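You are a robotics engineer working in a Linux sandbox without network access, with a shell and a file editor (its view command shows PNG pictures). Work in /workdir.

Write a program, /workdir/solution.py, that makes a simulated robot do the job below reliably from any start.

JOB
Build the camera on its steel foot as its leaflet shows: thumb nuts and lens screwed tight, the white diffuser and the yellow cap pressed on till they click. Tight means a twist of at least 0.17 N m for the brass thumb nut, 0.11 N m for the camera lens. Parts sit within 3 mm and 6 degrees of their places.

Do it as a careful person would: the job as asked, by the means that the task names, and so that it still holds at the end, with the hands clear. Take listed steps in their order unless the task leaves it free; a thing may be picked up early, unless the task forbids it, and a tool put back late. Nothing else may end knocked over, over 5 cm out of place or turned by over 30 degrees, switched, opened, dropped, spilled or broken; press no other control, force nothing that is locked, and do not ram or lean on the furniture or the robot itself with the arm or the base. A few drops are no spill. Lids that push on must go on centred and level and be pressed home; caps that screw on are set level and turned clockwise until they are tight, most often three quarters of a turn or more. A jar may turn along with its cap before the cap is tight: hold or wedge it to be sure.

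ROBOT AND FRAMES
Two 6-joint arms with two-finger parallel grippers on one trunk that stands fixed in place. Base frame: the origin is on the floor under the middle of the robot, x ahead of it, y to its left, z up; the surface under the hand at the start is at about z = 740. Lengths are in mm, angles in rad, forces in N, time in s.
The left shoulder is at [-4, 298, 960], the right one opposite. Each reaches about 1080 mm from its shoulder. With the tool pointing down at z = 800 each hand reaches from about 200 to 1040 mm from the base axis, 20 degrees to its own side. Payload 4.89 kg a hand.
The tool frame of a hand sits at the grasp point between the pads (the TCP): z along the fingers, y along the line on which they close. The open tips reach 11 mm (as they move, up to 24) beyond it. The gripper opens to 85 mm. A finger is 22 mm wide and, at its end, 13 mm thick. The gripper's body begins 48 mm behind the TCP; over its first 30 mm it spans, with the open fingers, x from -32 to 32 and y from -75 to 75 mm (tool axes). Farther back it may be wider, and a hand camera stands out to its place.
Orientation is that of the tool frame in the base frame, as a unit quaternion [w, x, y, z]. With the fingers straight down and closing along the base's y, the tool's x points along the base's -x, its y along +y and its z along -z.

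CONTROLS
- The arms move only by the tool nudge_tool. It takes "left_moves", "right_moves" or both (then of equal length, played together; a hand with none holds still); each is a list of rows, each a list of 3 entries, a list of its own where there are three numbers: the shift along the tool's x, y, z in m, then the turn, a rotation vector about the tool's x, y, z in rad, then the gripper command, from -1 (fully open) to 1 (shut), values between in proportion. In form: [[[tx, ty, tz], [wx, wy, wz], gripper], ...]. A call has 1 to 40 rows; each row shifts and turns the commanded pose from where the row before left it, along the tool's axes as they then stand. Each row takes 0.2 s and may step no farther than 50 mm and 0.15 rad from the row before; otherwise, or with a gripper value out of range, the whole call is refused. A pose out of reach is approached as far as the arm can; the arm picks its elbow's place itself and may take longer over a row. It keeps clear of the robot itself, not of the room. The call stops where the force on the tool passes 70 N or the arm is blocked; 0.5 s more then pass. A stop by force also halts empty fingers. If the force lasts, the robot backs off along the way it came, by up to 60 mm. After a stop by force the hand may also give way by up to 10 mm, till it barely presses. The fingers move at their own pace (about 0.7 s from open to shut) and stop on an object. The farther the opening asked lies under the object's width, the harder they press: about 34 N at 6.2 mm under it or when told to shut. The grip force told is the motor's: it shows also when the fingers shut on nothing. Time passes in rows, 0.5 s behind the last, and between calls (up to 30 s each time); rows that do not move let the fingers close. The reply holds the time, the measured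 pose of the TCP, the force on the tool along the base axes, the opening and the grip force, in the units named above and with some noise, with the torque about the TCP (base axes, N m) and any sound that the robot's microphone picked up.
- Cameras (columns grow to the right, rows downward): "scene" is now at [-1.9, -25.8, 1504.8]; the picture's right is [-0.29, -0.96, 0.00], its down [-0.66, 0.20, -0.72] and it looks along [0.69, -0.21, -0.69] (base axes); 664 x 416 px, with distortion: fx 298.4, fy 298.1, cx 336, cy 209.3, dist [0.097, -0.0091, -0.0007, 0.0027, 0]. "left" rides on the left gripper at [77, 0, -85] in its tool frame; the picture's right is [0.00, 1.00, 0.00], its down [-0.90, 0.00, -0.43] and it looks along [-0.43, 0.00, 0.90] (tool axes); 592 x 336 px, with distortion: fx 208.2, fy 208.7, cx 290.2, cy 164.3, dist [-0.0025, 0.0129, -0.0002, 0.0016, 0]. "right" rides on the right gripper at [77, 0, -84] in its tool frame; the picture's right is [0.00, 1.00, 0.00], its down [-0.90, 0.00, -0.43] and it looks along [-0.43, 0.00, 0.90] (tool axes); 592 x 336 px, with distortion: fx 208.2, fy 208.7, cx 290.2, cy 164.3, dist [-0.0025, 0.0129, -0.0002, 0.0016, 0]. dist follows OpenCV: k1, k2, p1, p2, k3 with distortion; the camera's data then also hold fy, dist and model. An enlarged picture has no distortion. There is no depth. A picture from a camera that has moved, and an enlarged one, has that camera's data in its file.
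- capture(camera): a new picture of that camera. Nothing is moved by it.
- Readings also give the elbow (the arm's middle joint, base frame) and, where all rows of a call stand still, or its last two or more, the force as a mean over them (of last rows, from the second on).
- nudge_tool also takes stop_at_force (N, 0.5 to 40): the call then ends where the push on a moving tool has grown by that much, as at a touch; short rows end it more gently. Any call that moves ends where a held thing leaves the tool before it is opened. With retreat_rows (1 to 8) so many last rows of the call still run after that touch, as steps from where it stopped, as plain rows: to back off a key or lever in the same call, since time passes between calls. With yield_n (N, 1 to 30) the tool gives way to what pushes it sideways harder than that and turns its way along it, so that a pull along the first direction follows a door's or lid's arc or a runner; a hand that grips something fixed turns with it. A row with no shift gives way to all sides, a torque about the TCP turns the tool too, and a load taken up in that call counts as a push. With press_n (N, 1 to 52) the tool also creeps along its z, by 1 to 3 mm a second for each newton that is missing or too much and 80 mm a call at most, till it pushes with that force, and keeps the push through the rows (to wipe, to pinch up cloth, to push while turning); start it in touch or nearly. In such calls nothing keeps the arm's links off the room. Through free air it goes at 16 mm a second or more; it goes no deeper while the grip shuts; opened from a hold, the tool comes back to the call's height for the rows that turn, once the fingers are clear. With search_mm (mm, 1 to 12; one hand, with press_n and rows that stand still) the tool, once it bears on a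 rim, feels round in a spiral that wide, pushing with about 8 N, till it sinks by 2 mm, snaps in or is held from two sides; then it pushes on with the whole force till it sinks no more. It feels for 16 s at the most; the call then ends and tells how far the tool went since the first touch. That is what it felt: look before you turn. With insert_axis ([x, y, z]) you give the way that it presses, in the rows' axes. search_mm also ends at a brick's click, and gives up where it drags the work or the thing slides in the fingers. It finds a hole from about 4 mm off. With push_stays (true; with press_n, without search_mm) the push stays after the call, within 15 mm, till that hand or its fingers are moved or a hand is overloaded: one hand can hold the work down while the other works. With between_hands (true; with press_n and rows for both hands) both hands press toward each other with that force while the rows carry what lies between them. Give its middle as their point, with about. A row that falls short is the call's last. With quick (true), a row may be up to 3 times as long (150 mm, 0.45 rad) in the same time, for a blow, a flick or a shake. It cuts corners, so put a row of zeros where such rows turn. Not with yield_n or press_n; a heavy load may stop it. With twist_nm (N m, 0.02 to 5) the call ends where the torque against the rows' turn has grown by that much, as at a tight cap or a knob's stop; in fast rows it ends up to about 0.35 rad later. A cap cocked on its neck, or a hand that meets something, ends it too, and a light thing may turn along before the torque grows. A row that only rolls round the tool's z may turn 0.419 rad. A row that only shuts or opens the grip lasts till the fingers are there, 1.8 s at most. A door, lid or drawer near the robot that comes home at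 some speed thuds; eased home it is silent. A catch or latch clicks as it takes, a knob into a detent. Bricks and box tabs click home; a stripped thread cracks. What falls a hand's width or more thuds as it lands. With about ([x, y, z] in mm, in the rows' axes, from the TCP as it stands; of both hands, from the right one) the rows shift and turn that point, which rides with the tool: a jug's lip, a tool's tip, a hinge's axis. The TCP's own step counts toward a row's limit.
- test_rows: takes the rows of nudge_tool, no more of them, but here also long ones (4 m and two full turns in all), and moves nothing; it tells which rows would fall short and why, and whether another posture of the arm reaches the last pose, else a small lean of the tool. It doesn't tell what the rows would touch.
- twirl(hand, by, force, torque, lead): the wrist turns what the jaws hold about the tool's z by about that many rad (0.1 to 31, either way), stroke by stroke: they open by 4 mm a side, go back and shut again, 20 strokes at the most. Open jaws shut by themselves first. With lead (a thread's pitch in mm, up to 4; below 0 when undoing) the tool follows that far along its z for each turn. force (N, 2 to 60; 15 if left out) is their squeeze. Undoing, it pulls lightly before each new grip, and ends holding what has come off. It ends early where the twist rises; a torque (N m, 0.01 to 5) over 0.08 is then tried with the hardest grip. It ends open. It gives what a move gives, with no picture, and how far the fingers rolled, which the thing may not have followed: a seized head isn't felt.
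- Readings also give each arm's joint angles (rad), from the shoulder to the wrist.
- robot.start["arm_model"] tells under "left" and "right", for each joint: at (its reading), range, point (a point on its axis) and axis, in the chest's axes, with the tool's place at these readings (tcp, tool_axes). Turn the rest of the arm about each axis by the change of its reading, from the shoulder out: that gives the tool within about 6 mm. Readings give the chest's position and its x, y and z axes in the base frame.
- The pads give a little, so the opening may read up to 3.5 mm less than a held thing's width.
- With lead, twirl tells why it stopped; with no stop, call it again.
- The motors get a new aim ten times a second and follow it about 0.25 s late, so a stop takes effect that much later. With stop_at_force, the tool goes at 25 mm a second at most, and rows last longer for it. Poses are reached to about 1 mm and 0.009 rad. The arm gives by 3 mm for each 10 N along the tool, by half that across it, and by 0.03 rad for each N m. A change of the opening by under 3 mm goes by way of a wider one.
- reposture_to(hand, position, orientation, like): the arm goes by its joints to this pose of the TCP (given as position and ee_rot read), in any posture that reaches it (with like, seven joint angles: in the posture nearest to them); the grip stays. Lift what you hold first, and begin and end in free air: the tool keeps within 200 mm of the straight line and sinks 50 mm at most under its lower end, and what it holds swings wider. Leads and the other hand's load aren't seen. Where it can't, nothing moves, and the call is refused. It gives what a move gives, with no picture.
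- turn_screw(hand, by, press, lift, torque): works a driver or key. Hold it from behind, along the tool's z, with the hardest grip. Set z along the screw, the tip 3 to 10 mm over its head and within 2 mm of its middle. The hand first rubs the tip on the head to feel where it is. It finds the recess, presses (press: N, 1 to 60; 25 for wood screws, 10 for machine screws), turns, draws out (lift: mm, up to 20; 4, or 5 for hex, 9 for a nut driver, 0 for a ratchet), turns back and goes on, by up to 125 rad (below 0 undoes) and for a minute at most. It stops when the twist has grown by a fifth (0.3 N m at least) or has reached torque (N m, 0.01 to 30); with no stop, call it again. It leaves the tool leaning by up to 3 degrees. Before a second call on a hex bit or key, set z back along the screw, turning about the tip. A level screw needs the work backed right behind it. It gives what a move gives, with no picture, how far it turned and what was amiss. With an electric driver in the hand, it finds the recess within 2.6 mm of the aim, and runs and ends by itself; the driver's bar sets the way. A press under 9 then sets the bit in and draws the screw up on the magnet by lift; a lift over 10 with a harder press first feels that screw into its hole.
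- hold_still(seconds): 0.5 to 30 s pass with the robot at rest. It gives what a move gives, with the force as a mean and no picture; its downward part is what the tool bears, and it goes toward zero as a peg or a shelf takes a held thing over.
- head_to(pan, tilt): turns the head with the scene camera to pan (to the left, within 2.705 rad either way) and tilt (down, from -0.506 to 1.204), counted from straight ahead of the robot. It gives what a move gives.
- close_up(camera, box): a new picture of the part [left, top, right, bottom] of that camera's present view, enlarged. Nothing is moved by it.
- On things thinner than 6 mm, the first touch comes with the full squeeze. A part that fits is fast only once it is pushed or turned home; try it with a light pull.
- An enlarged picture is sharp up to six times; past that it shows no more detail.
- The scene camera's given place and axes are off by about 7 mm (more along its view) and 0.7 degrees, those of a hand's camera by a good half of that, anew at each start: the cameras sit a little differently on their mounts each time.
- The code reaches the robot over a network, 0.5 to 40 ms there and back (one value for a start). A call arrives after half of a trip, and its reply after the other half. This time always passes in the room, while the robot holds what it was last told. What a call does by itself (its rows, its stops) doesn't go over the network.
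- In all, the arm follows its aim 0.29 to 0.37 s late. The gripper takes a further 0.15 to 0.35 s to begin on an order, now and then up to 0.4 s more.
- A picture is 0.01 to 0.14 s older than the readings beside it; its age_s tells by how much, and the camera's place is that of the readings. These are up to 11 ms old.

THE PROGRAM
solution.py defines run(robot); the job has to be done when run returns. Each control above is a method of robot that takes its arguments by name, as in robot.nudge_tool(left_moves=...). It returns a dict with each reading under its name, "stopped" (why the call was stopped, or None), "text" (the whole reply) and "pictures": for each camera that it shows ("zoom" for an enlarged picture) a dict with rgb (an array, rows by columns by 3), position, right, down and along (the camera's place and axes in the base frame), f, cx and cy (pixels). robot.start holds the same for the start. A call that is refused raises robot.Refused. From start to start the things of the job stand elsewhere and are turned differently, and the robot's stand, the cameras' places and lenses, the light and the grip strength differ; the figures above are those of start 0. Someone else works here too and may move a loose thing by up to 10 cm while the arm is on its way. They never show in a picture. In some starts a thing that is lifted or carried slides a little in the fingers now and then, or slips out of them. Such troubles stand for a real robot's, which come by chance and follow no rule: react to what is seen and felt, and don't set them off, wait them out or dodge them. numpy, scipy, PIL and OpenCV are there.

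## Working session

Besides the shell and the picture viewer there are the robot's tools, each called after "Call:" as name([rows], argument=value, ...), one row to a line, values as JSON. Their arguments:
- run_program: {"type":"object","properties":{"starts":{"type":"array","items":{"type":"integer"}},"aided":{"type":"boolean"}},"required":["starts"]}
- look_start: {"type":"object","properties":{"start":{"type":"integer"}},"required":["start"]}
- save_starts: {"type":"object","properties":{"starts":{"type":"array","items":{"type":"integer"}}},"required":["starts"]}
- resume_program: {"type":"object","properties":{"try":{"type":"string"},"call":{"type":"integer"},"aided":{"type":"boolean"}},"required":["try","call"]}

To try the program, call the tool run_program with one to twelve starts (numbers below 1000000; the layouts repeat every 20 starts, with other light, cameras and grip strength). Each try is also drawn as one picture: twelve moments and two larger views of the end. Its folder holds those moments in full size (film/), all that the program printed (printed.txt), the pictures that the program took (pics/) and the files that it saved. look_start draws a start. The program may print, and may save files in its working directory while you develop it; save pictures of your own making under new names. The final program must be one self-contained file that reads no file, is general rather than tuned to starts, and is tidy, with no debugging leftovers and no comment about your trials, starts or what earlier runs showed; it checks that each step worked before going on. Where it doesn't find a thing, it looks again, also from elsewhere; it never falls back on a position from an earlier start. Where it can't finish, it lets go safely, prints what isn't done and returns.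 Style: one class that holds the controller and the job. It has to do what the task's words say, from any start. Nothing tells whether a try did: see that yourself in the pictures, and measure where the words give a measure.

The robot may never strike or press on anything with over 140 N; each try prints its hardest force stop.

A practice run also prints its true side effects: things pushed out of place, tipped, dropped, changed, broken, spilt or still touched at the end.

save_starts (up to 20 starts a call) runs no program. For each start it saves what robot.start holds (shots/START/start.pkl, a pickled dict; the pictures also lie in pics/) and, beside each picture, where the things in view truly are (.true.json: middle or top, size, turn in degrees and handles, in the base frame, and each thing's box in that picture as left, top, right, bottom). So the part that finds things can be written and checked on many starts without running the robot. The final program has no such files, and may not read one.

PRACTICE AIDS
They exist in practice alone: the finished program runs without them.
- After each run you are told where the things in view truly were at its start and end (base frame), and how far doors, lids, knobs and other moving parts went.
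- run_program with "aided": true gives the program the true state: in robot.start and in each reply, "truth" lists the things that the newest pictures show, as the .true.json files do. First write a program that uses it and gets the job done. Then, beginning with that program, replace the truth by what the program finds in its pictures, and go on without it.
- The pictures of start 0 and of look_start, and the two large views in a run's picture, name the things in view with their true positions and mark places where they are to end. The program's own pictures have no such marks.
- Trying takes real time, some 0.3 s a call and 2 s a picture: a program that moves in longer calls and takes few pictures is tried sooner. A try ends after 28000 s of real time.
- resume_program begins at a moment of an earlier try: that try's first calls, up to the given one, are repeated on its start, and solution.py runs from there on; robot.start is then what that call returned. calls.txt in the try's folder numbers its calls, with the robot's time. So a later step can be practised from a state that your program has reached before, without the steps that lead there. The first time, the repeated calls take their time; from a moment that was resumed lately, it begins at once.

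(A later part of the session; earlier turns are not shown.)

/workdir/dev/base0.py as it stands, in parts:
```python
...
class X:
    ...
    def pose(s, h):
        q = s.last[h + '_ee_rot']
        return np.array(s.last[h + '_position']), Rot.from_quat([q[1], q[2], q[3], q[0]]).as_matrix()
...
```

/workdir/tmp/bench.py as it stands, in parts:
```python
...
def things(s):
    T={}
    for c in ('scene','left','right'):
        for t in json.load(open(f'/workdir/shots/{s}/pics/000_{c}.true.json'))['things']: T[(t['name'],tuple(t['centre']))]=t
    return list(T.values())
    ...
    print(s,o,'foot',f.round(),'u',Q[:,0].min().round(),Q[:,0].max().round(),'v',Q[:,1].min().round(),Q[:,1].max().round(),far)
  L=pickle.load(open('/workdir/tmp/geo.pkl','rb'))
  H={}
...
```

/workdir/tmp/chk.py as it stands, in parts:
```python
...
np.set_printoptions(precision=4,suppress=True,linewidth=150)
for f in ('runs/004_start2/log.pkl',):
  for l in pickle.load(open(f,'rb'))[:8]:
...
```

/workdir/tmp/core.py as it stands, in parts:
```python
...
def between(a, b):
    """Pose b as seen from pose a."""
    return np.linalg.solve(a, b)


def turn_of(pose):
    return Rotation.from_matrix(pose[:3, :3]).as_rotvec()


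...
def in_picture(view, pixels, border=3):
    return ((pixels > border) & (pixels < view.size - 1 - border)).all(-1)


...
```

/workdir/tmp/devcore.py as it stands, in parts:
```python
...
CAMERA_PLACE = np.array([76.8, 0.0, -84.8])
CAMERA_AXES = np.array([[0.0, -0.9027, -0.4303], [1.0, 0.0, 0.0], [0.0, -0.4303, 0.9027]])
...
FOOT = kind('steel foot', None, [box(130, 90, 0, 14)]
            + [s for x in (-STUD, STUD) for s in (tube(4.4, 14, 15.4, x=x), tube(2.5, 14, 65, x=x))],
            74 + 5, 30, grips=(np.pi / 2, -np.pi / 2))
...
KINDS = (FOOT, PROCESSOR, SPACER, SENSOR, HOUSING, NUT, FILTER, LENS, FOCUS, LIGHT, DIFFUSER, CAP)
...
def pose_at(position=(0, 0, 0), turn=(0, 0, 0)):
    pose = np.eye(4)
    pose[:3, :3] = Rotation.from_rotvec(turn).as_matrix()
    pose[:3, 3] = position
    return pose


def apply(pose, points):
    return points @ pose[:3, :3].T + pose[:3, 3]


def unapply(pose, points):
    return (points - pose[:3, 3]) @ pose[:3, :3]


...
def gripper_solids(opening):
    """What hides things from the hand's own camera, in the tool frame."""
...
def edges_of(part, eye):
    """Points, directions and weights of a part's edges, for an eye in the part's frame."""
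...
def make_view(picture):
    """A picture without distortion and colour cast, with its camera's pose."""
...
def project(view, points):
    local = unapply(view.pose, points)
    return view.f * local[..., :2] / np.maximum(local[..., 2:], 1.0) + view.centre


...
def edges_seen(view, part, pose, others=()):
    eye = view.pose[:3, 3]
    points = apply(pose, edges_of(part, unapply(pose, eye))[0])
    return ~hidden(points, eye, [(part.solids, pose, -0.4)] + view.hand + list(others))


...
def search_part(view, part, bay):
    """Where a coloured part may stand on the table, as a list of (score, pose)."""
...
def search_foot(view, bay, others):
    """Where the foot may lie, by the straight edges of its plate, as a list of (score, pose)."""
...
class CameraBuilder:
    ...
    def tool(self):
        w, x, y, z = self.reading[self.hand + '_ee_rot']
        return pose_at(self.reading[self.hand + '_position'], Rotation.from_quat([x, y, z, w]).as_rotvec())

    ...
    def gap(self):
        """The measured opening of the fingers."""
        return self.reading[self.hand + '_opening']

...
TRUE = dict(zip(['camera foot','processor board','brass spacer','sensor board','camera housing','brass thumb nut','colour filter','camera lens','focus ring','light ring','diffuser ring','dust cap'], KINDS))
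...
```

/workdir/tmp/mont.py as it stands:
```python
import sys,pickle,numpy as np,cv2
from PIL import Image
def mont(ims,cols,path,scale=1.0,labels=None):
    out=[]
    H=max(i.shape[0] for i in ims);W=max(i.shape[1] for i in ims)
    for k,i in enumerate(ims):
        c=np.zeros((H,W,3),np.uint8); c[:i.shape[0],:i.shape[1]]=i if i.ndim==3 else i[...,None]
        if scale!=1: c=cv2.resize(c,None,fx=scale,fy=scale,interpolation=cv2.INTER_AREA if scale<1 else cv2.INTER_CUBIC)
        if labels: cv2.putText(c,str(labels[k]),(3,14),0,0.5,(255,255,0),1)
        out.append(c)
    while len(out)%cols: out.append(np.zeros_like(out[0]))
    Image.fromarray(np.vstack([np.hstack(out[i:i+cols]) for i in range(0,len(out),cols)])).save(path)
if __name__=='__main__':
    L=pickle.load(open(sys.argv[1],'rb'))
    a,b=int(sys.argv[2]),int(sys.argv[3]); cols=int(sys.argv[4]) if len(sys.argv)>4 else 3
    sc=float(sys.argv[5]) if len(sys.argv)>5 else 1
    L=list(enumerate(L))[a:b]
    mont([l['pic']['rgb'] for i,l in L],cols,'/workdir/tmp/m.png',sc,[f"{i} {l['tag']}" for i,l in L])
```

Call:
run_program(starts=[1,3,5,7,13,15,17,24], aided=true)

```text
start 1: the program ran to its end; ended at 22 s after 13 calls; force stops 0; side effects: none; picture: runs/008_start1/film.png
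truly, at the start (base frame, mm): camera foot middle [780.0, -156.0, 773.0], turned 137.0 degrees; processor board middle [941.0, -178.0, 748.0], turned -48.0 degrees; brass spacer middle [803.0, -80.0, 749.0], turned -88.0 degrees; brass spacer middle [732.0, -442.0, 749.0], turned -44.0 degrees; sensor board middle [858.0, -241.0, 747.0], turned -131.0 degrees; camera housing middle [724.0, -331.0, 764.0], turned 91.0 degrees; colour filter middle [603.0, -291.0, 747.0], turned 180.0 degrees; focus ring middle [1024.0, -281.0, 746.0], turned -106.0 degrees; light ring middle [676.0, -223.0, 750.0], turned 66.0 degrees; brass thumb nut middle [901.0, -66.0, 747.0], turned 160.0 degrees; brass thumb nut middle [995.0, -87.0, 747.0], turned 22.0 degrees; camera lens middle [916.0, 19.0, 772.0], turned -8.0 degrees; diffuser ring middle [813.0, -429.0, 744.0], turned 96.0 degrees; dust cap middle [928.0, -357.0, 746.0], turned -162.0 degrees; blue plug middle [586.0, -486.0, 746.0], turned -135.0 degrees; blue plug middle [611.0, -461.0, 746.0], turned -135.0 degrees
truly, at the end (base frame, mm): camera foot middle [780.0, -156.0, 773.0], turned 137.0 degrees; processor board middle [941.0, -178.0, 748.0], turned -48.0 degrees; brass spacer middle [803.0, -80.0, 749.0], turned -88.0 degrees; brass spacer middle [732.0, -442.0, 749.0], turned -44.0 degrees; sensor board middle [858.0, -241.0, 747.0], turned -131.0 degrees; camera housing middle [724.0, -331.0, 764.0], turned 91.0 degrees; colour filter middle [603.0, -291.0, 747.0], turned 180.0 degrees; focus ring middle [1024.0, -281.0, 746.0], turned -106.0 degrees; light ring middle [676.0, -223.0, 750.0], turned 66.0 degrees; brass thumb nut middle [901.0, -66.0, 747.0], turned 160.0 degrees; brass thumb nut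 middle [995.0, -87.0, 747.0], turned 22.0 degrees; camera lens middle [916.0, 19.0, 772.0], turned -8.0 degrees; diffuser ring middle [813.0, -429.0, 744.0], turned 96.0 degrees; dust cap middle [928.0, -357.0, 746.0], turned -162.0 degrees; blue lead middle [529.0, -404.0, 743.0]; blue plug middle [611.0, -461.0, 746.0], turned -135.0 degrees
6

start 3: the program ran to its end; ended at 30 s after 14 calls; force stops 0; side effects: none; picture: runs/008_start3/film.png
truly, at the start (base frame, mm): camera foot middle [604.0, 493.0, 773.0], turned -100.0 degrees; processor board middle [699.0, 663.0, 748.0], turned -70.0 degrees; brass spacer middle [693.0, 267.0, 749.0], turned -164.0 degrees; brass spacer middle [751.0, 555.0, 749.0], turned -76.0 degrees; sensor board middle [702.0, 472.0, 747.0], turned -94.0 degrees; camera housing middle [596.0, 324.0, 764.0], turned 151.0 degrees; colour filter middle [635.0, 205.0, 747.0], turned 144.0 degrees; focus ring middle [832.0, 659.0, 746.0], turned -13.0 degrees; light ring middle [541.0, 657.0, 750.0], turned -102.0 degrees; brass thumb nut middle [701.0, 581.0, 747.0], turned -13.0 degrees; brass thumb nut middle [802.0, 564.0, 747.0], turned 79.0 degrees; camera lens middle [612.0, 615.0, 772.0], turned -97.0 degrees; diffuser ring middle [788.0, 449.0, 744.0], turned 159.0 degrees; dust cap middle [796.0, 227.0, 746.0], turned -45.0 degrees; red lead middle [609.0, 58.0, 743.0]; yellow lead middle [610.0, -22.0, 743.0]
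truly, at the end (base frame, mm): camera foot middle [604.0, 493.0, 773.0], turned -100.0 degrees; processor board middle [699.0, 663.0, 748.0], turned -70.0 degrees; brass spacer middle [693.0, 267.0, 749.0], turned -164.0 degrees; brass spacer middle [751.0, 555.0, 749.0], turned -76.0 degrees; sensor board middle [702.0, 472.0, 747.0], turned -94.0 degrees; camera housing middle [596.0, 324.0, 764.0], turned 151.0 degrees; colour filter middle [635.0, 205.0, 747.0], turned 144.0 degrees; focus ring middle [832.0, 659.0, 746.0], turned -13.0 degrees; light ring middle [541.0, 657.0, 750.0], turned -102.0 degrees; brass thumb nut middle [701.0, 581.0, 747.0], turned -13.0 degrees; brass thumb nut middle [802.0, 564.0, 747.0], turned 79.0 degrees; camera lens middle [612.0, 615.0, 772.0], turned -97.0 degrees; diffuser ring middle [788.0, 449.0, 744.0], turned 159.0 degrees; dust cap middle [796.0, 227.0, 746.0], turned -45.0 degrees; blue lead middle [610.0, 138.0, 743.0]; blue plug middle [708.0, 155.0, 746.0], turned -90.0 degrees
6

start 5: the program ran to its end; ended at 23 s after 13 calls; force stops 0; side effects: none; picture: runs/008_start5/film.png
truly, at the start (base frame, mm): camera foot middle [807.0, -157.0, 773.0], turned -131.0 degrees; processor board middle [1001.0, -112.0, 748.0], turned 87.0 degrees; brass spacer middle [714.0, -216.0, 749.0], turned -159.0 degrees; brass spacer middle [639.0, -277.0, 749.0], turned 93.0 degrees; sensor board middle [749.0, -418.0, 747.0], turned 93.0 degrees; camera housing middle [611.0, -372.0, 764.0], turned -51.0 degrees; colour filter middle [871.0, -431.0, 747.0], turned -44.0 degrees; focus ring middle [1083.0, -174.0, 746.0], turned 136.0 degrees; light ring middle [922.0, -229.0, 750.0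], turned -46.0 degrees; brass thumb nut middle [973.0, -293.0, 747.0], turned 162.0 degrees; brass thumb nut middle [661.0, -171.0, 747.0], turned -42.0 degrees; camera lens middle [740.0, -84.0, 772.0], turned -104.0 degrees; diffuser ring middle [883.0, -326.0, 744.0], turned -21.0 degrees; dust cap middle [736.0, -301.0, 746.0], turned 62.0 degrees; red lead middle [472.0, -460.0, 743.0]; blue lead middle [529.0, -404.0, 743.0]
truly, at the end (base frame, mm): camera foot middle [807.0, -157.0, 773.0], turned -131.0 degrees; processor board middle [1001.0, -112.0, 748.0], turned 87.0 degrees; brass spacer middle [714.0, -216.0, 749.0], turned -159.0 degrees; brass spacer middle [639.0, -277.0, 749.0], turned 93.0 degrees; sensor board middle [749.0, -418.0, 747.0], turned 93.0 degrees; camera housing middle [611.0, -372.0, 764.0], turned -51.0 degrees; colour filter middle [871.0, -431.0, 747.0], turned -44.0 degrees; focus ring middle [1083.0, -174.0, 746.0], turned 136.0 degrees; light ring middle [922.0, -229.0, 750.0], turned -46.0 degrees; brass thumb nut middle [973.0, -293.0, 747.0], turned 162.0 degrees; brass thumb nut middle [661.0, -171.0, 747.0], turned -42.0 degrees; camera lens middle [740.0, -84.0, 772.0], turned -104.0 degrees; diffuser ring middle [883.0, -326.0, 744.0], turned -21.0 degrees; dust cap middle [736.0, -301.0, 746.0], turned 62.0 degrees; blue lead middle [529.0, -404.0, 743.0]; blue plug middle [611.0, -461.0, 746.0], turned -135.0 degrees
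6

start 7: the program ran to its end; ended at 23 s after 13 calls; force stops 0; side effects: none; picture: runs/008_start7/film.png
truly, at the start (base frame, mm): camera foot middle [750.0, -237.0, 773.0], turned 43.0 degrees; processor board middle [967.0, -281.0, 748.0], turned 20.0 degrees; brass spacer middle [721.0, -434.0, 749.0], turned 37.0 degrees; brass spacer middle [853.0, -292.0, 749.0], turned 78.0 degrees; sensor board middle [939.0, -187.0, 747.0], turned -137.0 degrees; camera housing middle [851.0, -412.0, 764.0], turned -27.0 degrees; colour filter middle [804.0, -74.0, 747.0], turned -179.0 degrees; focus ring middle [906.0, -10.0, 746.0], turned 53.0 degrees; light ring middle [681.0, -376.0, 750.0], turned -70.0 degrees; brass thumb nut middle [1072.0, -197.0, 747.0], turned -60.0 degrees; brass thumb nut middle [857.0, -146.0, 747.0], turned -41.0 degrees; camera lens middle [743.0, -105.0, 772.0], turned 159.0 degrees; diffuser ring middle [659.0, -167.0, 744.0], turned -175.0 degrees; dust cap middle [925.0, -110.0, 746.0], turned 124.0 degrees; blue plug middle [586.0, -486.0, 746.0], turned -135.0 degrees; red plug middle [554.0, -518.0, 746.0], turned -135.0 degrees
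truly, at the end (base frame, mm): camera foot middle [750.0, -237.0, 773.0], turned 43.0 degrees; processor board middle [967.0, -281.0, 748.0], turned 20.0 degrees; brass spacer middle [721.0, -434.0, 749.0], turned 37.0 degrees; brass spacer middle [853.0, -292.0, 749.0], turned 78.0 degrees; sensor board middle [939.0, -187.0, 747.0], turned -137.0 degrees; camera housing middle [851.0, -412.0, 764.0], turned -27.0 degrees; colour filter middle [804.0, -74.0, 747.0], turned -179.0 degrees; focus ring middle [906.0, -10.0, 746.0], turned 53.0 degrees; light ring middle [681.0, -376.0, 750.0], turned -70.0 degrees; brass thumb nut middle [857.0, -146.0, 747.0], turned -41.0 degrees; camera lens middle [743.0, -105.0, 772.0], turned 159.0 degrees; diffuser ring middle [659.0, -167.0, 744.0], turned -175.0 degrees; dust cap middle [925.0, -110.0, 746.0], turned 124.0 degrees; blue lead middle [529.0, -404.0, 743.0]; blue plug middle [610.0, -461.0, 746.0], turned -135.0 degrees; blue plug middle [586.0, -486.0, 746.0], turned -135.0 degrees
6

start 13: the program ran to its end; ended at 30 s after 14 calls; force stops 0; side effects: none; picture: runs/008_start13/film.png
truly, at the start (base frame, mm): camera foot middle [586.0, 392.0, 773.0], turned -87.0 degrees; processor board middle [683.0, 593.0, 748.0], turned 3.0 degrees; brass spacer middle [667.0, 535.0, 749.0], turned -100.0 degrees; brass spacer middle [821.0, 312.0, 749.0], turned 141.0 degrees; sensor board middle [720.0, 339.0, 747.0], turned -59.0 degrees; camera housing middle [723.0, 169.0, 764.0], turned -87.0 degrees; colour filter middle [622.0, 163.0, 747.0], turned -86.0 degrees; focus ring middle [881.0, 564.0, 746.0], turned 177.0 degrees; light ring middle [793.0, 543.0, 750.0], turned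 -84.0 degrees; brass thumb nut middle [506.0, 512.0, 747.0], turned -35.0 degrees; brass thumb nut middle [719.0, 507.0, 747.0], turned 162.0 degrees; camera lens middle [618.0, 514.0, 772.0], turned -3.0 degrees; diffuser ring middle [841.0, 417.0, 744.0], turned -45.0 degrees; dust cap middle [611.0, 284.0, 746.0], turned 116.0 degrees; blue lead middle [610.0, 38.0, 743.0]; red lead middle [609.0, -42.0, 743.0]
truly, at the end (base frame, mm): camera foot middle [586.0, 392.0, 773.0], turned -87.0 degrees; processor board middle [683.0, 593.0, 748.0], turned 3.0 degrees; brass spacer middle [667.0, 535.0, 749.0], turned -100.0 degrees; brass spacer middle [821.0, 312.0, 749.0], turned 141.0 degrees; sensor board middle [720.0, 339.0, 747.0], turned -59.0 degrees; camera housing middle [723.0, 169.0, 764.0], turned -87.0 degrees; colour filter middle [622.0, 163.0, 747.0], turned -86.0 degrees; focus ring middle [881.0, 564.0, 746.0], turned 177.0 degrees; light ring middle [793.0, 543.0, 750.0], turned -84.0 degrees; brass thumb nut middle [506.0, 512.0, 747.0], turned -35.0 degrees; brass thumb nut middle [719.0, 507.0, 747.0], turned 162.0 degrees; camera lens middle [618.0, 514.0, 772.0], turned -3.0 degrees; diffuser ring middle [841.0, 417.0, 744.0], turned -45.0 degrees; dust cap middle [611.0, 284.0, 746.0], turned 116.0 degrees; blue plug middle [708.0, 55.0, 746.0], turned -90.0 degrees; blue lead middle [610.0, 38.0, 743.0]
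6

start 15: the program ran to its end; ended at 23 s after 13 calls; force stops 0; side effects: none; picture: runs/008_start15/film.png
truly, at the start (base frame, mm): camera foot middle [828.0, -198.0, 773.0], turned 139.0 degrees; processor board middle [821.0, 1.0, 748.0], turned -133.0 degrees; brass spacer middle [747.0, -101.0, 749.0], turned -146.0 degrees; brass spacer middle [808.0, -433.0, 749.0], turned 146.0 degrees; sensor board middle [617.0, -341.0, 747.0], turned -111.0 degrees; camera housing middle [733.0, -482.0, 764.0], turned -4.0 degrees; colour filter middle [690.0, -150.0, 747.0], turned -58.0 degrees; focus ring middle [937.0, -241.0, 746.0], turned -45.0 degrees; light ring middle [1065.0, -249.0, 750.0], turned -135.0 degrees; brass thumb nut middle [688.0, -262.0, 747.0], turned -166.0 degrees; brass thumb nut middle [969.0, -89.0, 747.0], turned -107.0 degrees; camera lens middle [934.0, -141.0, 772.0], turned 176.0 degrees; diffuser ring middle [906.0, -318.0, 744.0], turned -128.0 degrees; dust cap middle [764.0, -285.0, 746.0], turned -127.0 degrees; blue lead middle [493.0, -439.0, 743.0]; red lead middle [436.0, -496.0, 743.0]
truly, at the end (base frame, mm): camera foot middle [828.0, -198.0, 773.0], turned 139.0 degrees; processor board middle [821.0, 1.0, 748.0], turned -133.0 degrees; brass spacer middle [747.0, -101.0, 749.0], turned -146.0 degrees; brass spacer middle [808.0, -433.0, 749.0], turned 146.0 degrees; sensor board middle [617.0, -341.0, 747.0], turned -111.0 degrees; camera housing middle [733.0, -482.0, 764.0], turned -4.0 degrees; colour filter middle [690.0, -150.0, 747.0], turned -58.0 degrees; focus ring middle [937.0, -241.0, 746.0], turned -45.0 degrees; light ring middle [1065.0, -249.0, 750.0], turned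 -135.0 degrees; brass thumb nut middle [688.0, -262.0, 747.0], turned -166.0 degrees; brass thumb nut middle [969.0, -89.0, 747.0], turned -107.0 degrees; camera lens middle [934.0, -141.0, 772.0], turned 176.0 degrees; diffuser ring middle [906.0, -318.0, 744.0], turned -128.0 degrees; dust cap middle [764.0, -285.0, 746.0], turned -127.0 degrees; blue plug middle [575.0, -497.0, 746.0], turned -135.0 degrees; blue lead middle [493.0, -439.0, 743.0]
6

start 17: the program ran to its end; ended at 31 s after 14 calls; force stops 0; side effects: none; picture: runs/008_start17/film.png
truly, at the start (base frame, mm): camera foot middle [568.0, 485.0, 773.0], turned -90.0 degrees; processor board middle [689.0, 437.0, 748.0], turned 41.0 degrees; brass spacer middle [790.0, 453.0, 749.0], turned -46.0 degrees; brass spacer middle [488.0, 270.0, 749.0], turned 101.0 degrees; sensor board middle [682.0, 524.0, 747.0], turned -5.0 degrees; camera housing middle [626.0, 240.0, 764.0], turned -4.0 degrees; colour filter middle [661.0, 323.0, 747.0], turned -153.0 degrees; focus ring middle [754.0, 668.0, 746.0], turned -42.0 degrees; light ring middle [785.0, 559.0, 750.0], turned -94.0 degrees; brass thumb nut middle [528.0, 336.0, 747.0], turned -133.0 degrees; brass thumb nut middle [488.0, 465.0, 747.0], turned -77.0 degrees; camera lens middle [495.0, 709.0, 772.0], turned -6.0 degrees; diffuser ring middle [655.0, 642.0, 744.0], turned 62.0 degrees; dust cap middle [780.0, 367.0, 746.0], turned -81.0 degrees; red lead middle [559.0, 58.0, 743.0]; blue lead middle [560.0, 138.0, 743.0]
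truly, at the end (base frame, mm): camera foot middle [568.0, 485.0, 773.0], turned -90.0 degrees; processor board middle [689.0, 437.0, 748.0], turned 41.0 degrees; brass spacer middle [790.0, 453.0, 749.0], turned -46.0 degrees; brass spacer middle [488.0, 270.0, 749.0], turned 101.0 degrees; sensor board middle [682.0, 524.0, 747.0], turned -5.0 degrees; camera housing middle [626.0, 240.0, 764.0], turned -4.0 degrees; colour filter middle [661.0, 323.0, 747.0], turned -153.0 degrees; focus ring middle [754.0, 668.0, 746.0], turned -42.0 degrees; light ring middle [785.0, 559.0, 750.0], turned -94.0 degrees; brass thumb nut middle [528.0, 336.0, 747.0], turned -133.0 degrees; brass thumb nut middle [488.0, 465.0, 747.0], turned -77.0 degrees; camera lens middle [495.0, 709.0, 772.0], turned -6.0 degrees; diffuser ring middle [655.0, 642.0, 744.0], turned 62.0 degrees; dust cap middle [780.0, 367.0, 746.0], turned -81.0 degrees; blue lead middle [560.0, 138.0, 743.0]; blue plug middle [658.0, 155.0, 746.0], turned -90.0 degrees
6

start 24: the program ran to its end; ended at 32 s after 14 calls; force stops 0; side effects: none; picture: runs/008_start24/film.png
truly, at the start (base frame, mm): camera foot middle [604.0, 429.0, 773.0], turned -153.0 degrees; processor board middle [849.0, 620.0, 748.0], turned 122.0 degrees; brass spacer middle [890.0, 354.0, 749.0], turned -57.0 degrees; brass spacer middle [733.0, 216.0, 749.0], turned 100.0 degrees; sensor board middle [761.0, 454.0, 747.0], turned -84.0 degrees; camera housing middle [747.0, 316.0, 764.0], turned -94.0 degrees; colour filter middle [863.0, 208.0, 747.0], turned 28.0 degrees; focus ring middle [674.0, 552.0, 746.0], turned -175.0 degrees; light ring middle [760.0, 564.0, 750.0], turned -87.0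 degrees; brass thumb nut middle [600.0, 574.0, 747.0], turned -7.0 degrees; brass thumb nut middle [630.0, 633.0, 747.0], turned -83.0 degrees; camera lens middle [704.0, 636.0, 772.0], turned 155.0 degrees; diffuser ring middle [610.0, 262.0, 744.0], turned -46.0 degrees; dust cap middle [853.0, 446.0, 746.0], turned 91.0 degrees; red lead middle [609.0, 8.0, 743.0]; blue lead middle [610.0, 88.0, 743.0]
truly, at the end (base frame, mm): camera foot middle [604.0, 429.0, 773.0], turned -153.0 degrees; processor board middle [849.0, 620.0, 748.0], turned 122.0 degrees; brass spacer middle [890.0, 354.0, 749.0], turned -57.0 degrees; brass spacer middle [733.0, 216.0, 749.0], turned 100.0 degrees; sensor board middle [761.0, 454.0, 747.0], turned -84.0 degrees; camera housing middle [747.0, 316.0, 764.0], turned -94.0 degrees; colour filter middle [863.0, 208.0, 747.0], turned 28.0 degrees; focus ring middle [674.0, 552.0, 746.0], turned -175.0 degrees; light ring middle [760.0, 564.0, 750.0], turned -87.0 degrees; brass thumb nut middle [600.0, 574.0, 747.0], turned -7.0 degrees; brass thumb nut middle [630.0, 633.0, 747.0], turned -83.0 degrees; camera lens middle [704.0, 636.0, 772.0], turned 155.0 degrees; diffuser ring middle [610.0, 262.0, 744.0], turned -46.0 degrees; dust cap middle [853.0, 446.0, 746.0], turned 91.0 degrees; blue lead middle [610.0, 88.0, 743.0]; blue plug middle [708.0, 105.0, 746.0], turned -90.0 degrees
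6
```

```bash
cd /workdir && cat > tmp/ev.py <<'EOF'
import sys,pickle,glob,time,re;sys.path[:0]=['/workdir/tmp']
from devcore import *
from bench import bench,things
from mont import mont
def load(d):
    return pickle.load(open(d+'/log.pkl','rb')),int(re.search(r'start(\d+)',d).group(1))
def view_from(l,fix=None):
    v=make_view(l['pic']);h=l['hand'];r=l['reading'];w,x,y,z=r[h+'_ee_rot']
    v.tool=pose_at(r[h+'_position']);v.tool[:3,:3]=v.pose[:3,:3]@CAMERA_AXES.T
    v.told[:3,3]=apply(v.tool,CAMERA_PLACE);v.pose=v.told@(l['fix'] if fix is None else fix)
    v.hand=[(gripper_solids(r[h+'_opening']),v.tool,1.0)];return v
def truth_items(k):
    return [Record(part=TRUE[t['name']],pose=pose_at(t['centre'][:2]+[740],[0,0,np.radians(t['yaw'])]),placed=False) for t in things(k%20) if t['name'] in TRUE]
def draw(v,part,pose,im=None,col=(0,255,0),scale=1):
    im=np.clip(v.rgb,0,255).astype('u1') if im is None else im
    p=edges_of(part,unapply(pose,v.pose[:3,3]))[0];s=edges_seen(v,part,pose)
    for x,y in (project(v,apply(pose,p[s]))+.5)*scale-.5:
        if 0<=x<im.shape[1]-1 and 0<=y<im.shape[0]-1: im[int(round(y)),int(round(x))]=col
    return im
EOF
cat > tmp/t_scan.py <<'EOF'
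from ev import *
from multiprocessing import Pool
cv2.setNumThreads(1)
which=[KINDS[int(a)] for a in sys.argv[1].split(',')] if len(sys.argv)>1 else KINDS
def one(d):
    L,k=load(d);V=[view_from(l,np.eye(4)) for l in L[2:8]];bay=L[2]['bay'];T=truth_items(k);out={};t=time.time()
    for part in which:
        tr=[i for i in T if i.part is part];hits=[[] for _ in tr];false=[]
        for n,v in enumerate(V):
            res=search_foot(v,bay,[(i.part.solids,i.pose,.5) for i in T if i.part is not FOOT]) if part is FOOT else search_part(v,part,bay)
            got=set()
            for s,p in res:
                ds=[np.linalg.norm(p[:2,3]-i.pose[:2,3]) for i in tr];j=int(np.argmin(ds))
                if ds[j]<15:
                    if j not in got: hits[j].append(s);got.add(j)
                else:
                    o=min(T,key=lambda i:np.linalg.norm(p[:2,3]-i.pose[:2,3]));dd=np.linalg.norm(p[:2,3]-o.pose[:2,3])
                    false.append((s,n,o.part.name[:6] if dd<o.part.radius+15 else str(unapply(bay,p[:3,3])[:2].round().astype(int).tolist())))
        out[part.name]=(['/'.join('%d'%(100*s) for s in sorted(h)[::-1][:3]) for h in hits],max(false,default=(0,0,'')))
    return k,out,time.time()-t
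if __name__=='__main__':
    ds=sorted(glob.glob('/workdir/runs/00[78]_*'))
    R=Pool(2).map(one,ds)
    for part in which:
        print(part.name)
        print('   '+' | '.join('%d: %s'%(k,' & '.join(o[part.name][0]))+(' F%d v%d %s'%(100*o[part.name][1][0],*o[part.name][1][1:]) if o[part.name][1][0]>.3 else '') for k,o,t in R))
    print([round(t) for k,o,t in R])
EOF
cd tmp && OMP_NUM_THREADS=1 OPENBLAS_NUM_THREADS=1 python3 t_scan.py
```

```text
steel foot
   0: 86/45 | 11: 80/73 | 14: 71/49 | 2: 76/71 | 1: 72/63 F32 v1 diffus | 13: 72 | 15: 52/45/28 F32 v4 steel  | 17: 73 F31 v3 focus  | 24: 90/50 | 3: 65/35 | 5: 81/64/44 | 7: 63
processor board
   0: 81/51 | 11: 69/69/57 | 14: 84/81/38 | 2: 86/80/55 | 1: 67/65/60 | 13: 83/59/55 | 15: 41/35 | 17: 40/37 | 24: 52 | 3: 83/81/77 | 5: 65/40 | 7: 46/46
spacer
   0: 77 &  | 11: 81/64 & 75/15 | 14: 69/68 &  | 2: 53 & 73/70 | 1: 51/50 & 36 | 13: 76/60/58 & 80/73 | 15: 64 & 51 | 17:  & 61/32 | 24: 80 & 66 | 3: 54/40 & 72/66/62 | 5:  &  | 7: 52 &  F80 v1 spacer
sensor board
   0: 85/56/40 | 11: 49/37 | 14: 79/77/41 | 2: 61/43 | 1: 76/34/29 | 13: 62/47/34 | 15: 41/34 | 17: 38/34/22 | 24: 64/35 | 3: 72/66/42 | 5: 49/46 | 7: 49/46/37
housing
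   0: 92/69 | 11: 38 | 14: 60/39 | 2: 86/65 | 1: 55/42 | 13: 86/76 | 15: 33 | 17: 41/20 | 24: 71/45/35 | 3: 73/50 | 5: 49/31 | 7: 23/21
thumb nut
   0: 87/63 & 89/65 | 11: 90/89 & 88/87 | 14: 79/35 & 88/86/79 | 2: 88/87/82 & 87/78/75 | 1: 68/55/48 & 55/35 | 13: 83 & 88/86/83 | 15: 75/61 & 63/51 | 17: 88/73 & 86 | 24: 92/86/85 & 88/86/83 | 3: 83/79/77 & 84/74 | 5: 89/88 & 87/85 | 7: 84 & 90/86/71
colour filter
   0: 65/62 | 11: 88/87 | 14: 84/72 | 2: 56 | 1: 64/38 | 13: 44/37 | 15: 37 | 17: 85/70 | 24: 50 | 3: 84/58 | 5: 65/60 | 7: 76/73
lens
   0: 61 | 11: 61/52 | 14: 48/27 | 2: 72/68/19 | 1: 35/27 | 13: 77/70 | 15: 32/29/26 | 17: 25 | 24: 59/50 | 3: 71/59/18 | 5: 37/12 | 7: 
focus ring
   0: 84/83/50 | 11: 86 | 14: 76/52/46 | 2: 85/80 | 1: 38/37 | 13: 74 | 15: 36/32/29 | 17: 63/44 | 24: 88/88/88 | 3: 76 | 5: 87 | 7: 80/71
light ring
   0: 39/17 | 11: 23 | 14: 42/9 | 2: 41 | 1: 18 | 13: 20/20 | 15: 16 | 17: 20/18 | 24: 40/19 | 3: 39/16 | 5: 23/12 | 7: 23
diffuser
   0: 78/66 | 11: 75/44 | 14: 71/68 | 2: 78/72 | 1: 72/53 | 13: 70/52 | 15: 33/24 | 17: 49/41/39 | 24: 77/67 | 3: 83/68 | 5: 71/45 | 7: 41/36
dust cap
   0: 85/74/29 | 11: 93/90 | 14: 91/82 | 2: 88/88/87 | 1: 76/71/63 | 13: 93/87 | 15: 72/61 | 17: 54/51 | 24: 88/59 | 3: 81/76 | 5: 88/47/19 | 7: 52/48/44
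[17, 15, 16, 16, 14, 14, 12, 12, 14, 20, 15, 21]
```

```bash
cd /workdir/tmp && cat > t_show.py <<'EOF'
from ev import *
ims=[];lab=[]
for a in sys.argv[1:]:
    k,ns=a.split(':');d=glob.glob(f'/workdir/runs/00[78]_start{k}')[0];L,k=load(d)
    for n in ns:
        v=view_from(L[2+int(n)],np.eye(4));ims.append(L[2+int(n)]['pic']['rgb']);lab.append(f'{k}:{n} f={v.f:.0f}')
mont(ims,3,'m.png',1,lab)
EOF
python3 t_show.py 15:012 17:013 7:024 5:015
```

```text
(no output)
```

View /workdir/tmp/m.png

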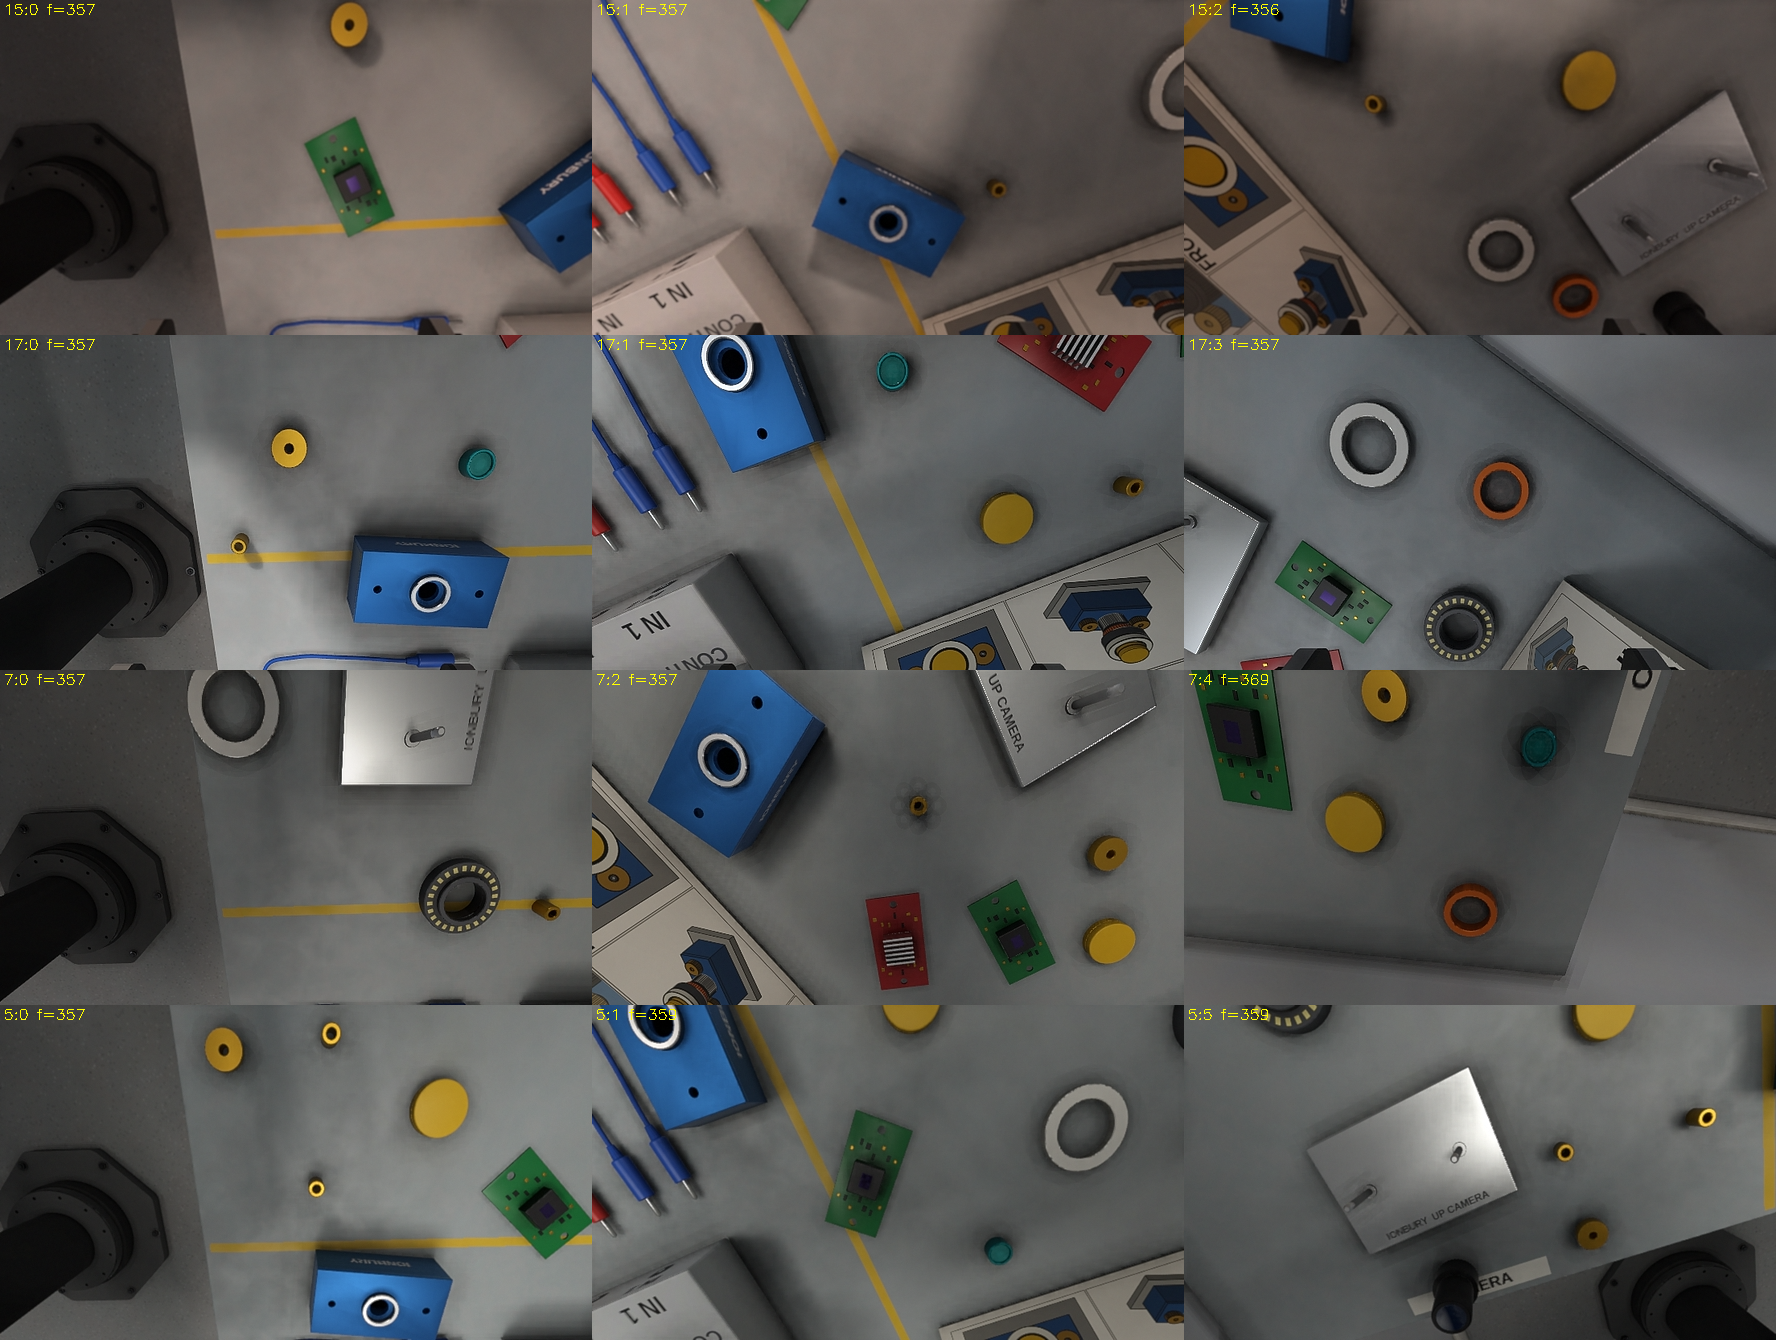

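```bash
cd /workdir/tmp && cat > t_a.py <<'EOF'
from ev import *
for k in (17,15,7,2):
    d=glob.glob(f'/workdir/runs/00[78]_start{k}')[0];L,k=load(d)
    print(k,[ (np.array(l['pic']['position'])-view_from(l,np.eye(4)).pose[:3,3]).round(1).tolist() for l in L[2:8]])
    print('   ',[ l['pic'].get('age_s') for l in L[2:8]],[ (turn_of(between(view_from(l).tool,pose_at(turn=Rotation.from_quat(np.roll(l['reading'][l['hand']+'_ee_rot'],-1)).as_rotvec())))*1000).round(0).tolist() for l in L[2:8]])
ims=[]
for k,n in ((17,3),(17,0),(15,2),(5,0),(7,2),(7,0)):
    d=glob.glob(f'/workdir/runs/00[78]_start{k}')[0];L,k=load(d);v=view_from(L[2+n],np.eye(4));im=cv2.resize(np.clip(v.rgb,0,255).astype('u1'),None,fx=1.5,fy=1.5)
    for i in truth_items(k):
        if in_picture(v,project(v,i.pose[:3,3])): draw(v,i.part,i.pose,im,(255,0,255),1.5)
    for p in KINDS[1:]:
        for s,pose in search_part(v,p,L[2]['bay']):
            if s>.15: draw(v,p,pose,im,(0,255,0),1.5)
    ims.append(im)
mont(ims,2,'m.png')
EOF
python3 t_a.py
```

```text
17 [[-0.8, -0.8, 0.1], [-1.1, -0.8, -0.2], [-1.2, -0.9, -0.1], [-1.1, -1.1, 0.1], [-1.0, -0.9, 0.0], [-0.9, -1.1, 0.0]]
    [0.033, 0.043, 0.023, 0.023, 0.04, 0.045] [[-1.0, -1.0, 1.0], [1.0, 1.0, -1.0], [0.0, -1.0, 0.0], [-1.0, -0.0, 1.0], [1.0, -0.0, 3.0], [-1.0, 1.0, 1.0]]
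15 [[0.6, -0.0, 0.1], [0.9, 0.1, 0.3], [0.5, -0.0, 0.2], [0.9, -0.0, -0.1], [0.7, 0.2, 0.3], [0.9, -0.4, 0.4]]
    [0.122, 0.12, 0.104, 0.114, 0.112, 0.097] [[1.0, -0.0, 1.0], [1.0, -1.0, 1.0], [0.0, 1.0, 3.0], [1.0, 1.0, -1.0], [0.0, -0.0, 1.0], [-0.0, -0.0, 0.0]]
7 [[0.0, 1.0, 0.2], [0.2, 0.7, 0.3], [0.3, 0.7, 0.4], [0.3, 0.7, 0.4], [0.2, 0.7, 0.5], [-0.1, 0.6, 0.8]]
    [0.098, 0.074, 0.098, 0.104, 0.094, 0.089] [[0.0, 0.0, -1.0], [-1.0, -0.0, -1.0], [-1.0, -0.0, -1.0], [-0.0, -0.0, 0.0], [-2.0, -0.0, -0.0], [2.0, -0.0, 1.0]]
2 [[1.0, 1.2, 0.0], [1.2, 1.0, -0.2], [0.6, 0.4, 0.1], [0.8, 1.0, -0.1], [0.9, 1.1, -0.1], [1.0, 0.3, 0.0]]
    [0.04, 0.038, 0.036, 0.05, 0.044, 0.04] [[-1.0, 0.0, 3.0], [-1.0, -1.0, 4.0], [2.0, 1.0, 2.0], [-2.0, -0.0, 2.0], [2.0, -0.0, 1.0], [-0.0, -0.0, 3.0]]
```

View /workdir/tmp/m.png

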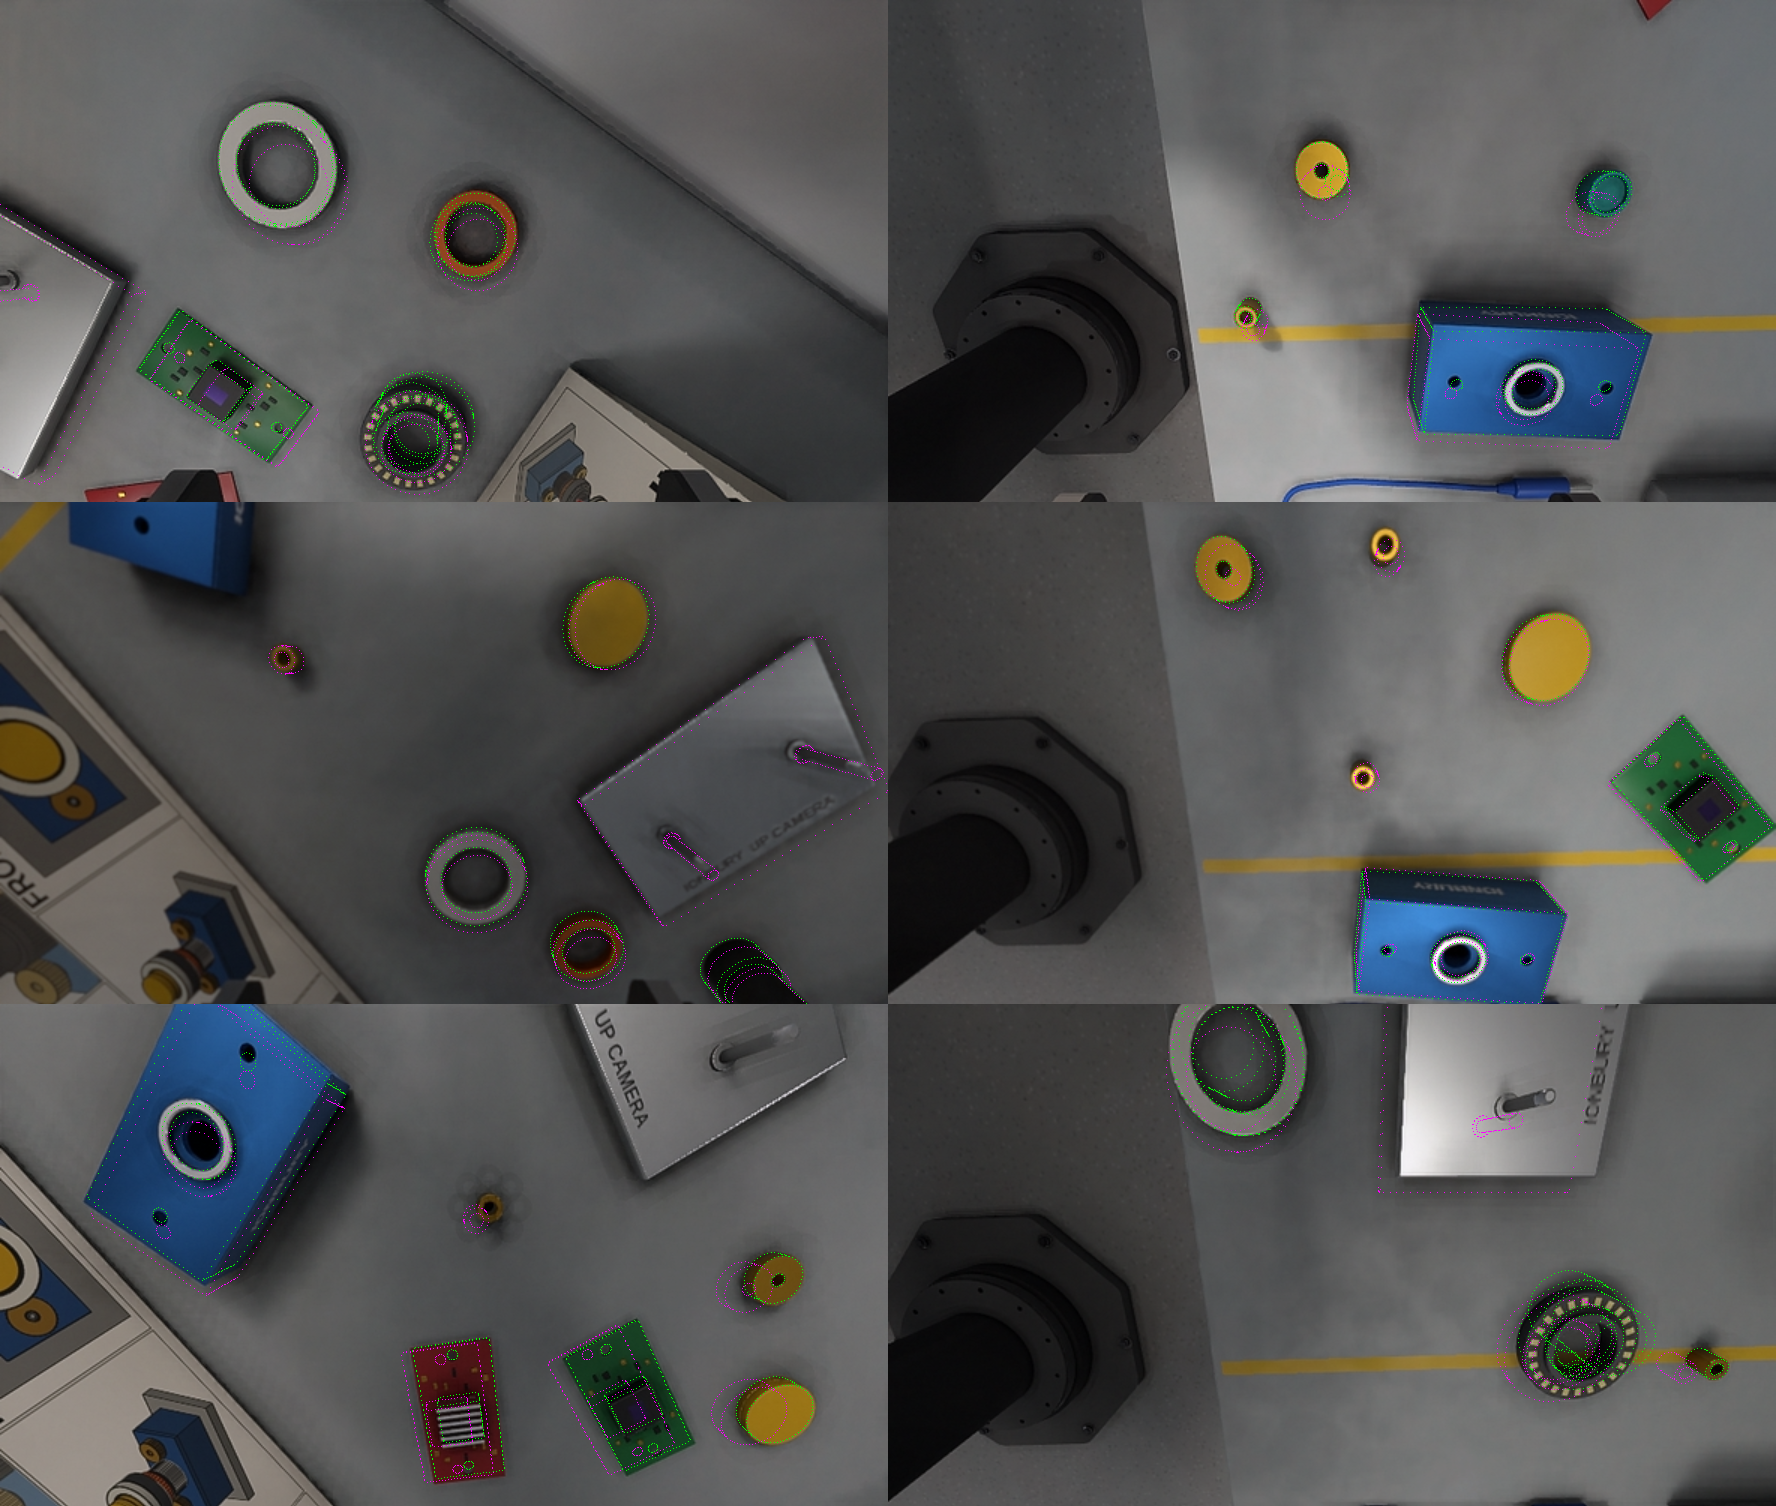

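```bash
cd /workdir/tmp && cat t_fit.py; python3 - <<'EOF'
import pickle
L=pickle.load(open('geo.pkl','rb'))
print([(i,l['tag']) for i,l in enumerate(L)])
print(pickle.load(open('calx.pkl','rb')))
EOF
```

```text
import sys,pickle,time;sys.path[:0]=['src','tmp']
from a_model import *
np.set_printoptions(precision=2,suppress=True,linewidth=170)
L=pickle.load(open('tmp/geo.pkl','rb'));x=pickle.load(open('tmp/calx.pkl','rb'))
K=dict(zip(['camera foot','processor board','brass spacer','sensor board','camera housing','brass thumb nut','colour filter','camera lens','focus ring','light ring','diffuser ring','dust cap'],KINDS))
rng=np.random.default_rng(0)
for n,k in K.items():
    V=[];o=[]
    for l in L:
        if l['tag']==n:
            v=make_view(l['pic']);v.pose=v.pose@pose_at(x[:3],x[3:]/1000);v.pose[:3,3]-=[.95,.8,.35];V.append(v);t=l['t']
    p0=pose_at(t['centre'][:2]+[740],[0,0,np.radians(t['yaw'])]);t0=time.time()
    pa,sa=fit_edges(V,k,p0,lying_spread(k)+[0,0,1,0,0,0]);pb=pa.copy();pb[2,3]=740
    for v in V:
        p,s=fit_edges([v],k,pb@pose_at(np.r_[rng.normal(size=2),0]),lying_spread(k));d=between(pa,p);o.append(f"{d[0,3]:.2f},{d[1,3]:.2f}|{s:.2f}")
    print(n[:12],(pa-p0)[:3,3],f'{sa:.2f}',' '.join(o),f'{time.time()-t0:.1f}s')
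[(0, 'side'), (1, 'front'), (2, 'front25'), (3, 'grip85'), (4, 'grip64'), (5, 'grip45'), (6, 'grip30'), (7, 'grip15'), (8, 'grip0'), (9, 'camera foot'), (10, 'camera foot'), (11, 'camera foot'), (12, 'camera foot'), (13, 'camera foot'), (14, 'camera foot'), (15, 'camera foot'), (16, 'camera foot'), (17, 'camera foot'), (18, 'camera housing'), (19, 'camera housing'), (20, 'camera housing'), (21, 'camera housing'), (22, 'brass spacer'), (23, 'brass spacer'), (24, 'brass spacer'), (25, 'brass spacer'), (26, 'colour filter'), (27, 'colour filter'), (28, 'colour filter'), (29, 'colour filter'), (30, 'brass thumb nut'), (31, 'brass thumb nut'), (32, 'brass thumb nut'), (33, 'brass thumb nut'), (34, 'light ring'), (35, 'light ring'), (36, 'light ring'), (37, 'light ring'), (38, 'diffuser ring'), (39, 'diffuser ring'), (40, 'diffuser ring'), (41, 'diffuser ring'), (42, 'dust cap'), (43, 'dust cap'), (44, 'dust cap'), (45, 'focus ring'), (46, 'focus ring'), (47, 'focus ring'), (48, 'camera lens'), (49, 'camera lens'), (50, 'camera lens'), (51, 'sensor board'), (52, 'sensor board'), (53, 'sensor board'), (54, 'processor board'), (55, 'processor board'), (56, 'processor board')]
[ 2.79462391 -1.62842464 -3.07883485  2.71213865 -0.58548559  3.04543006]
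```

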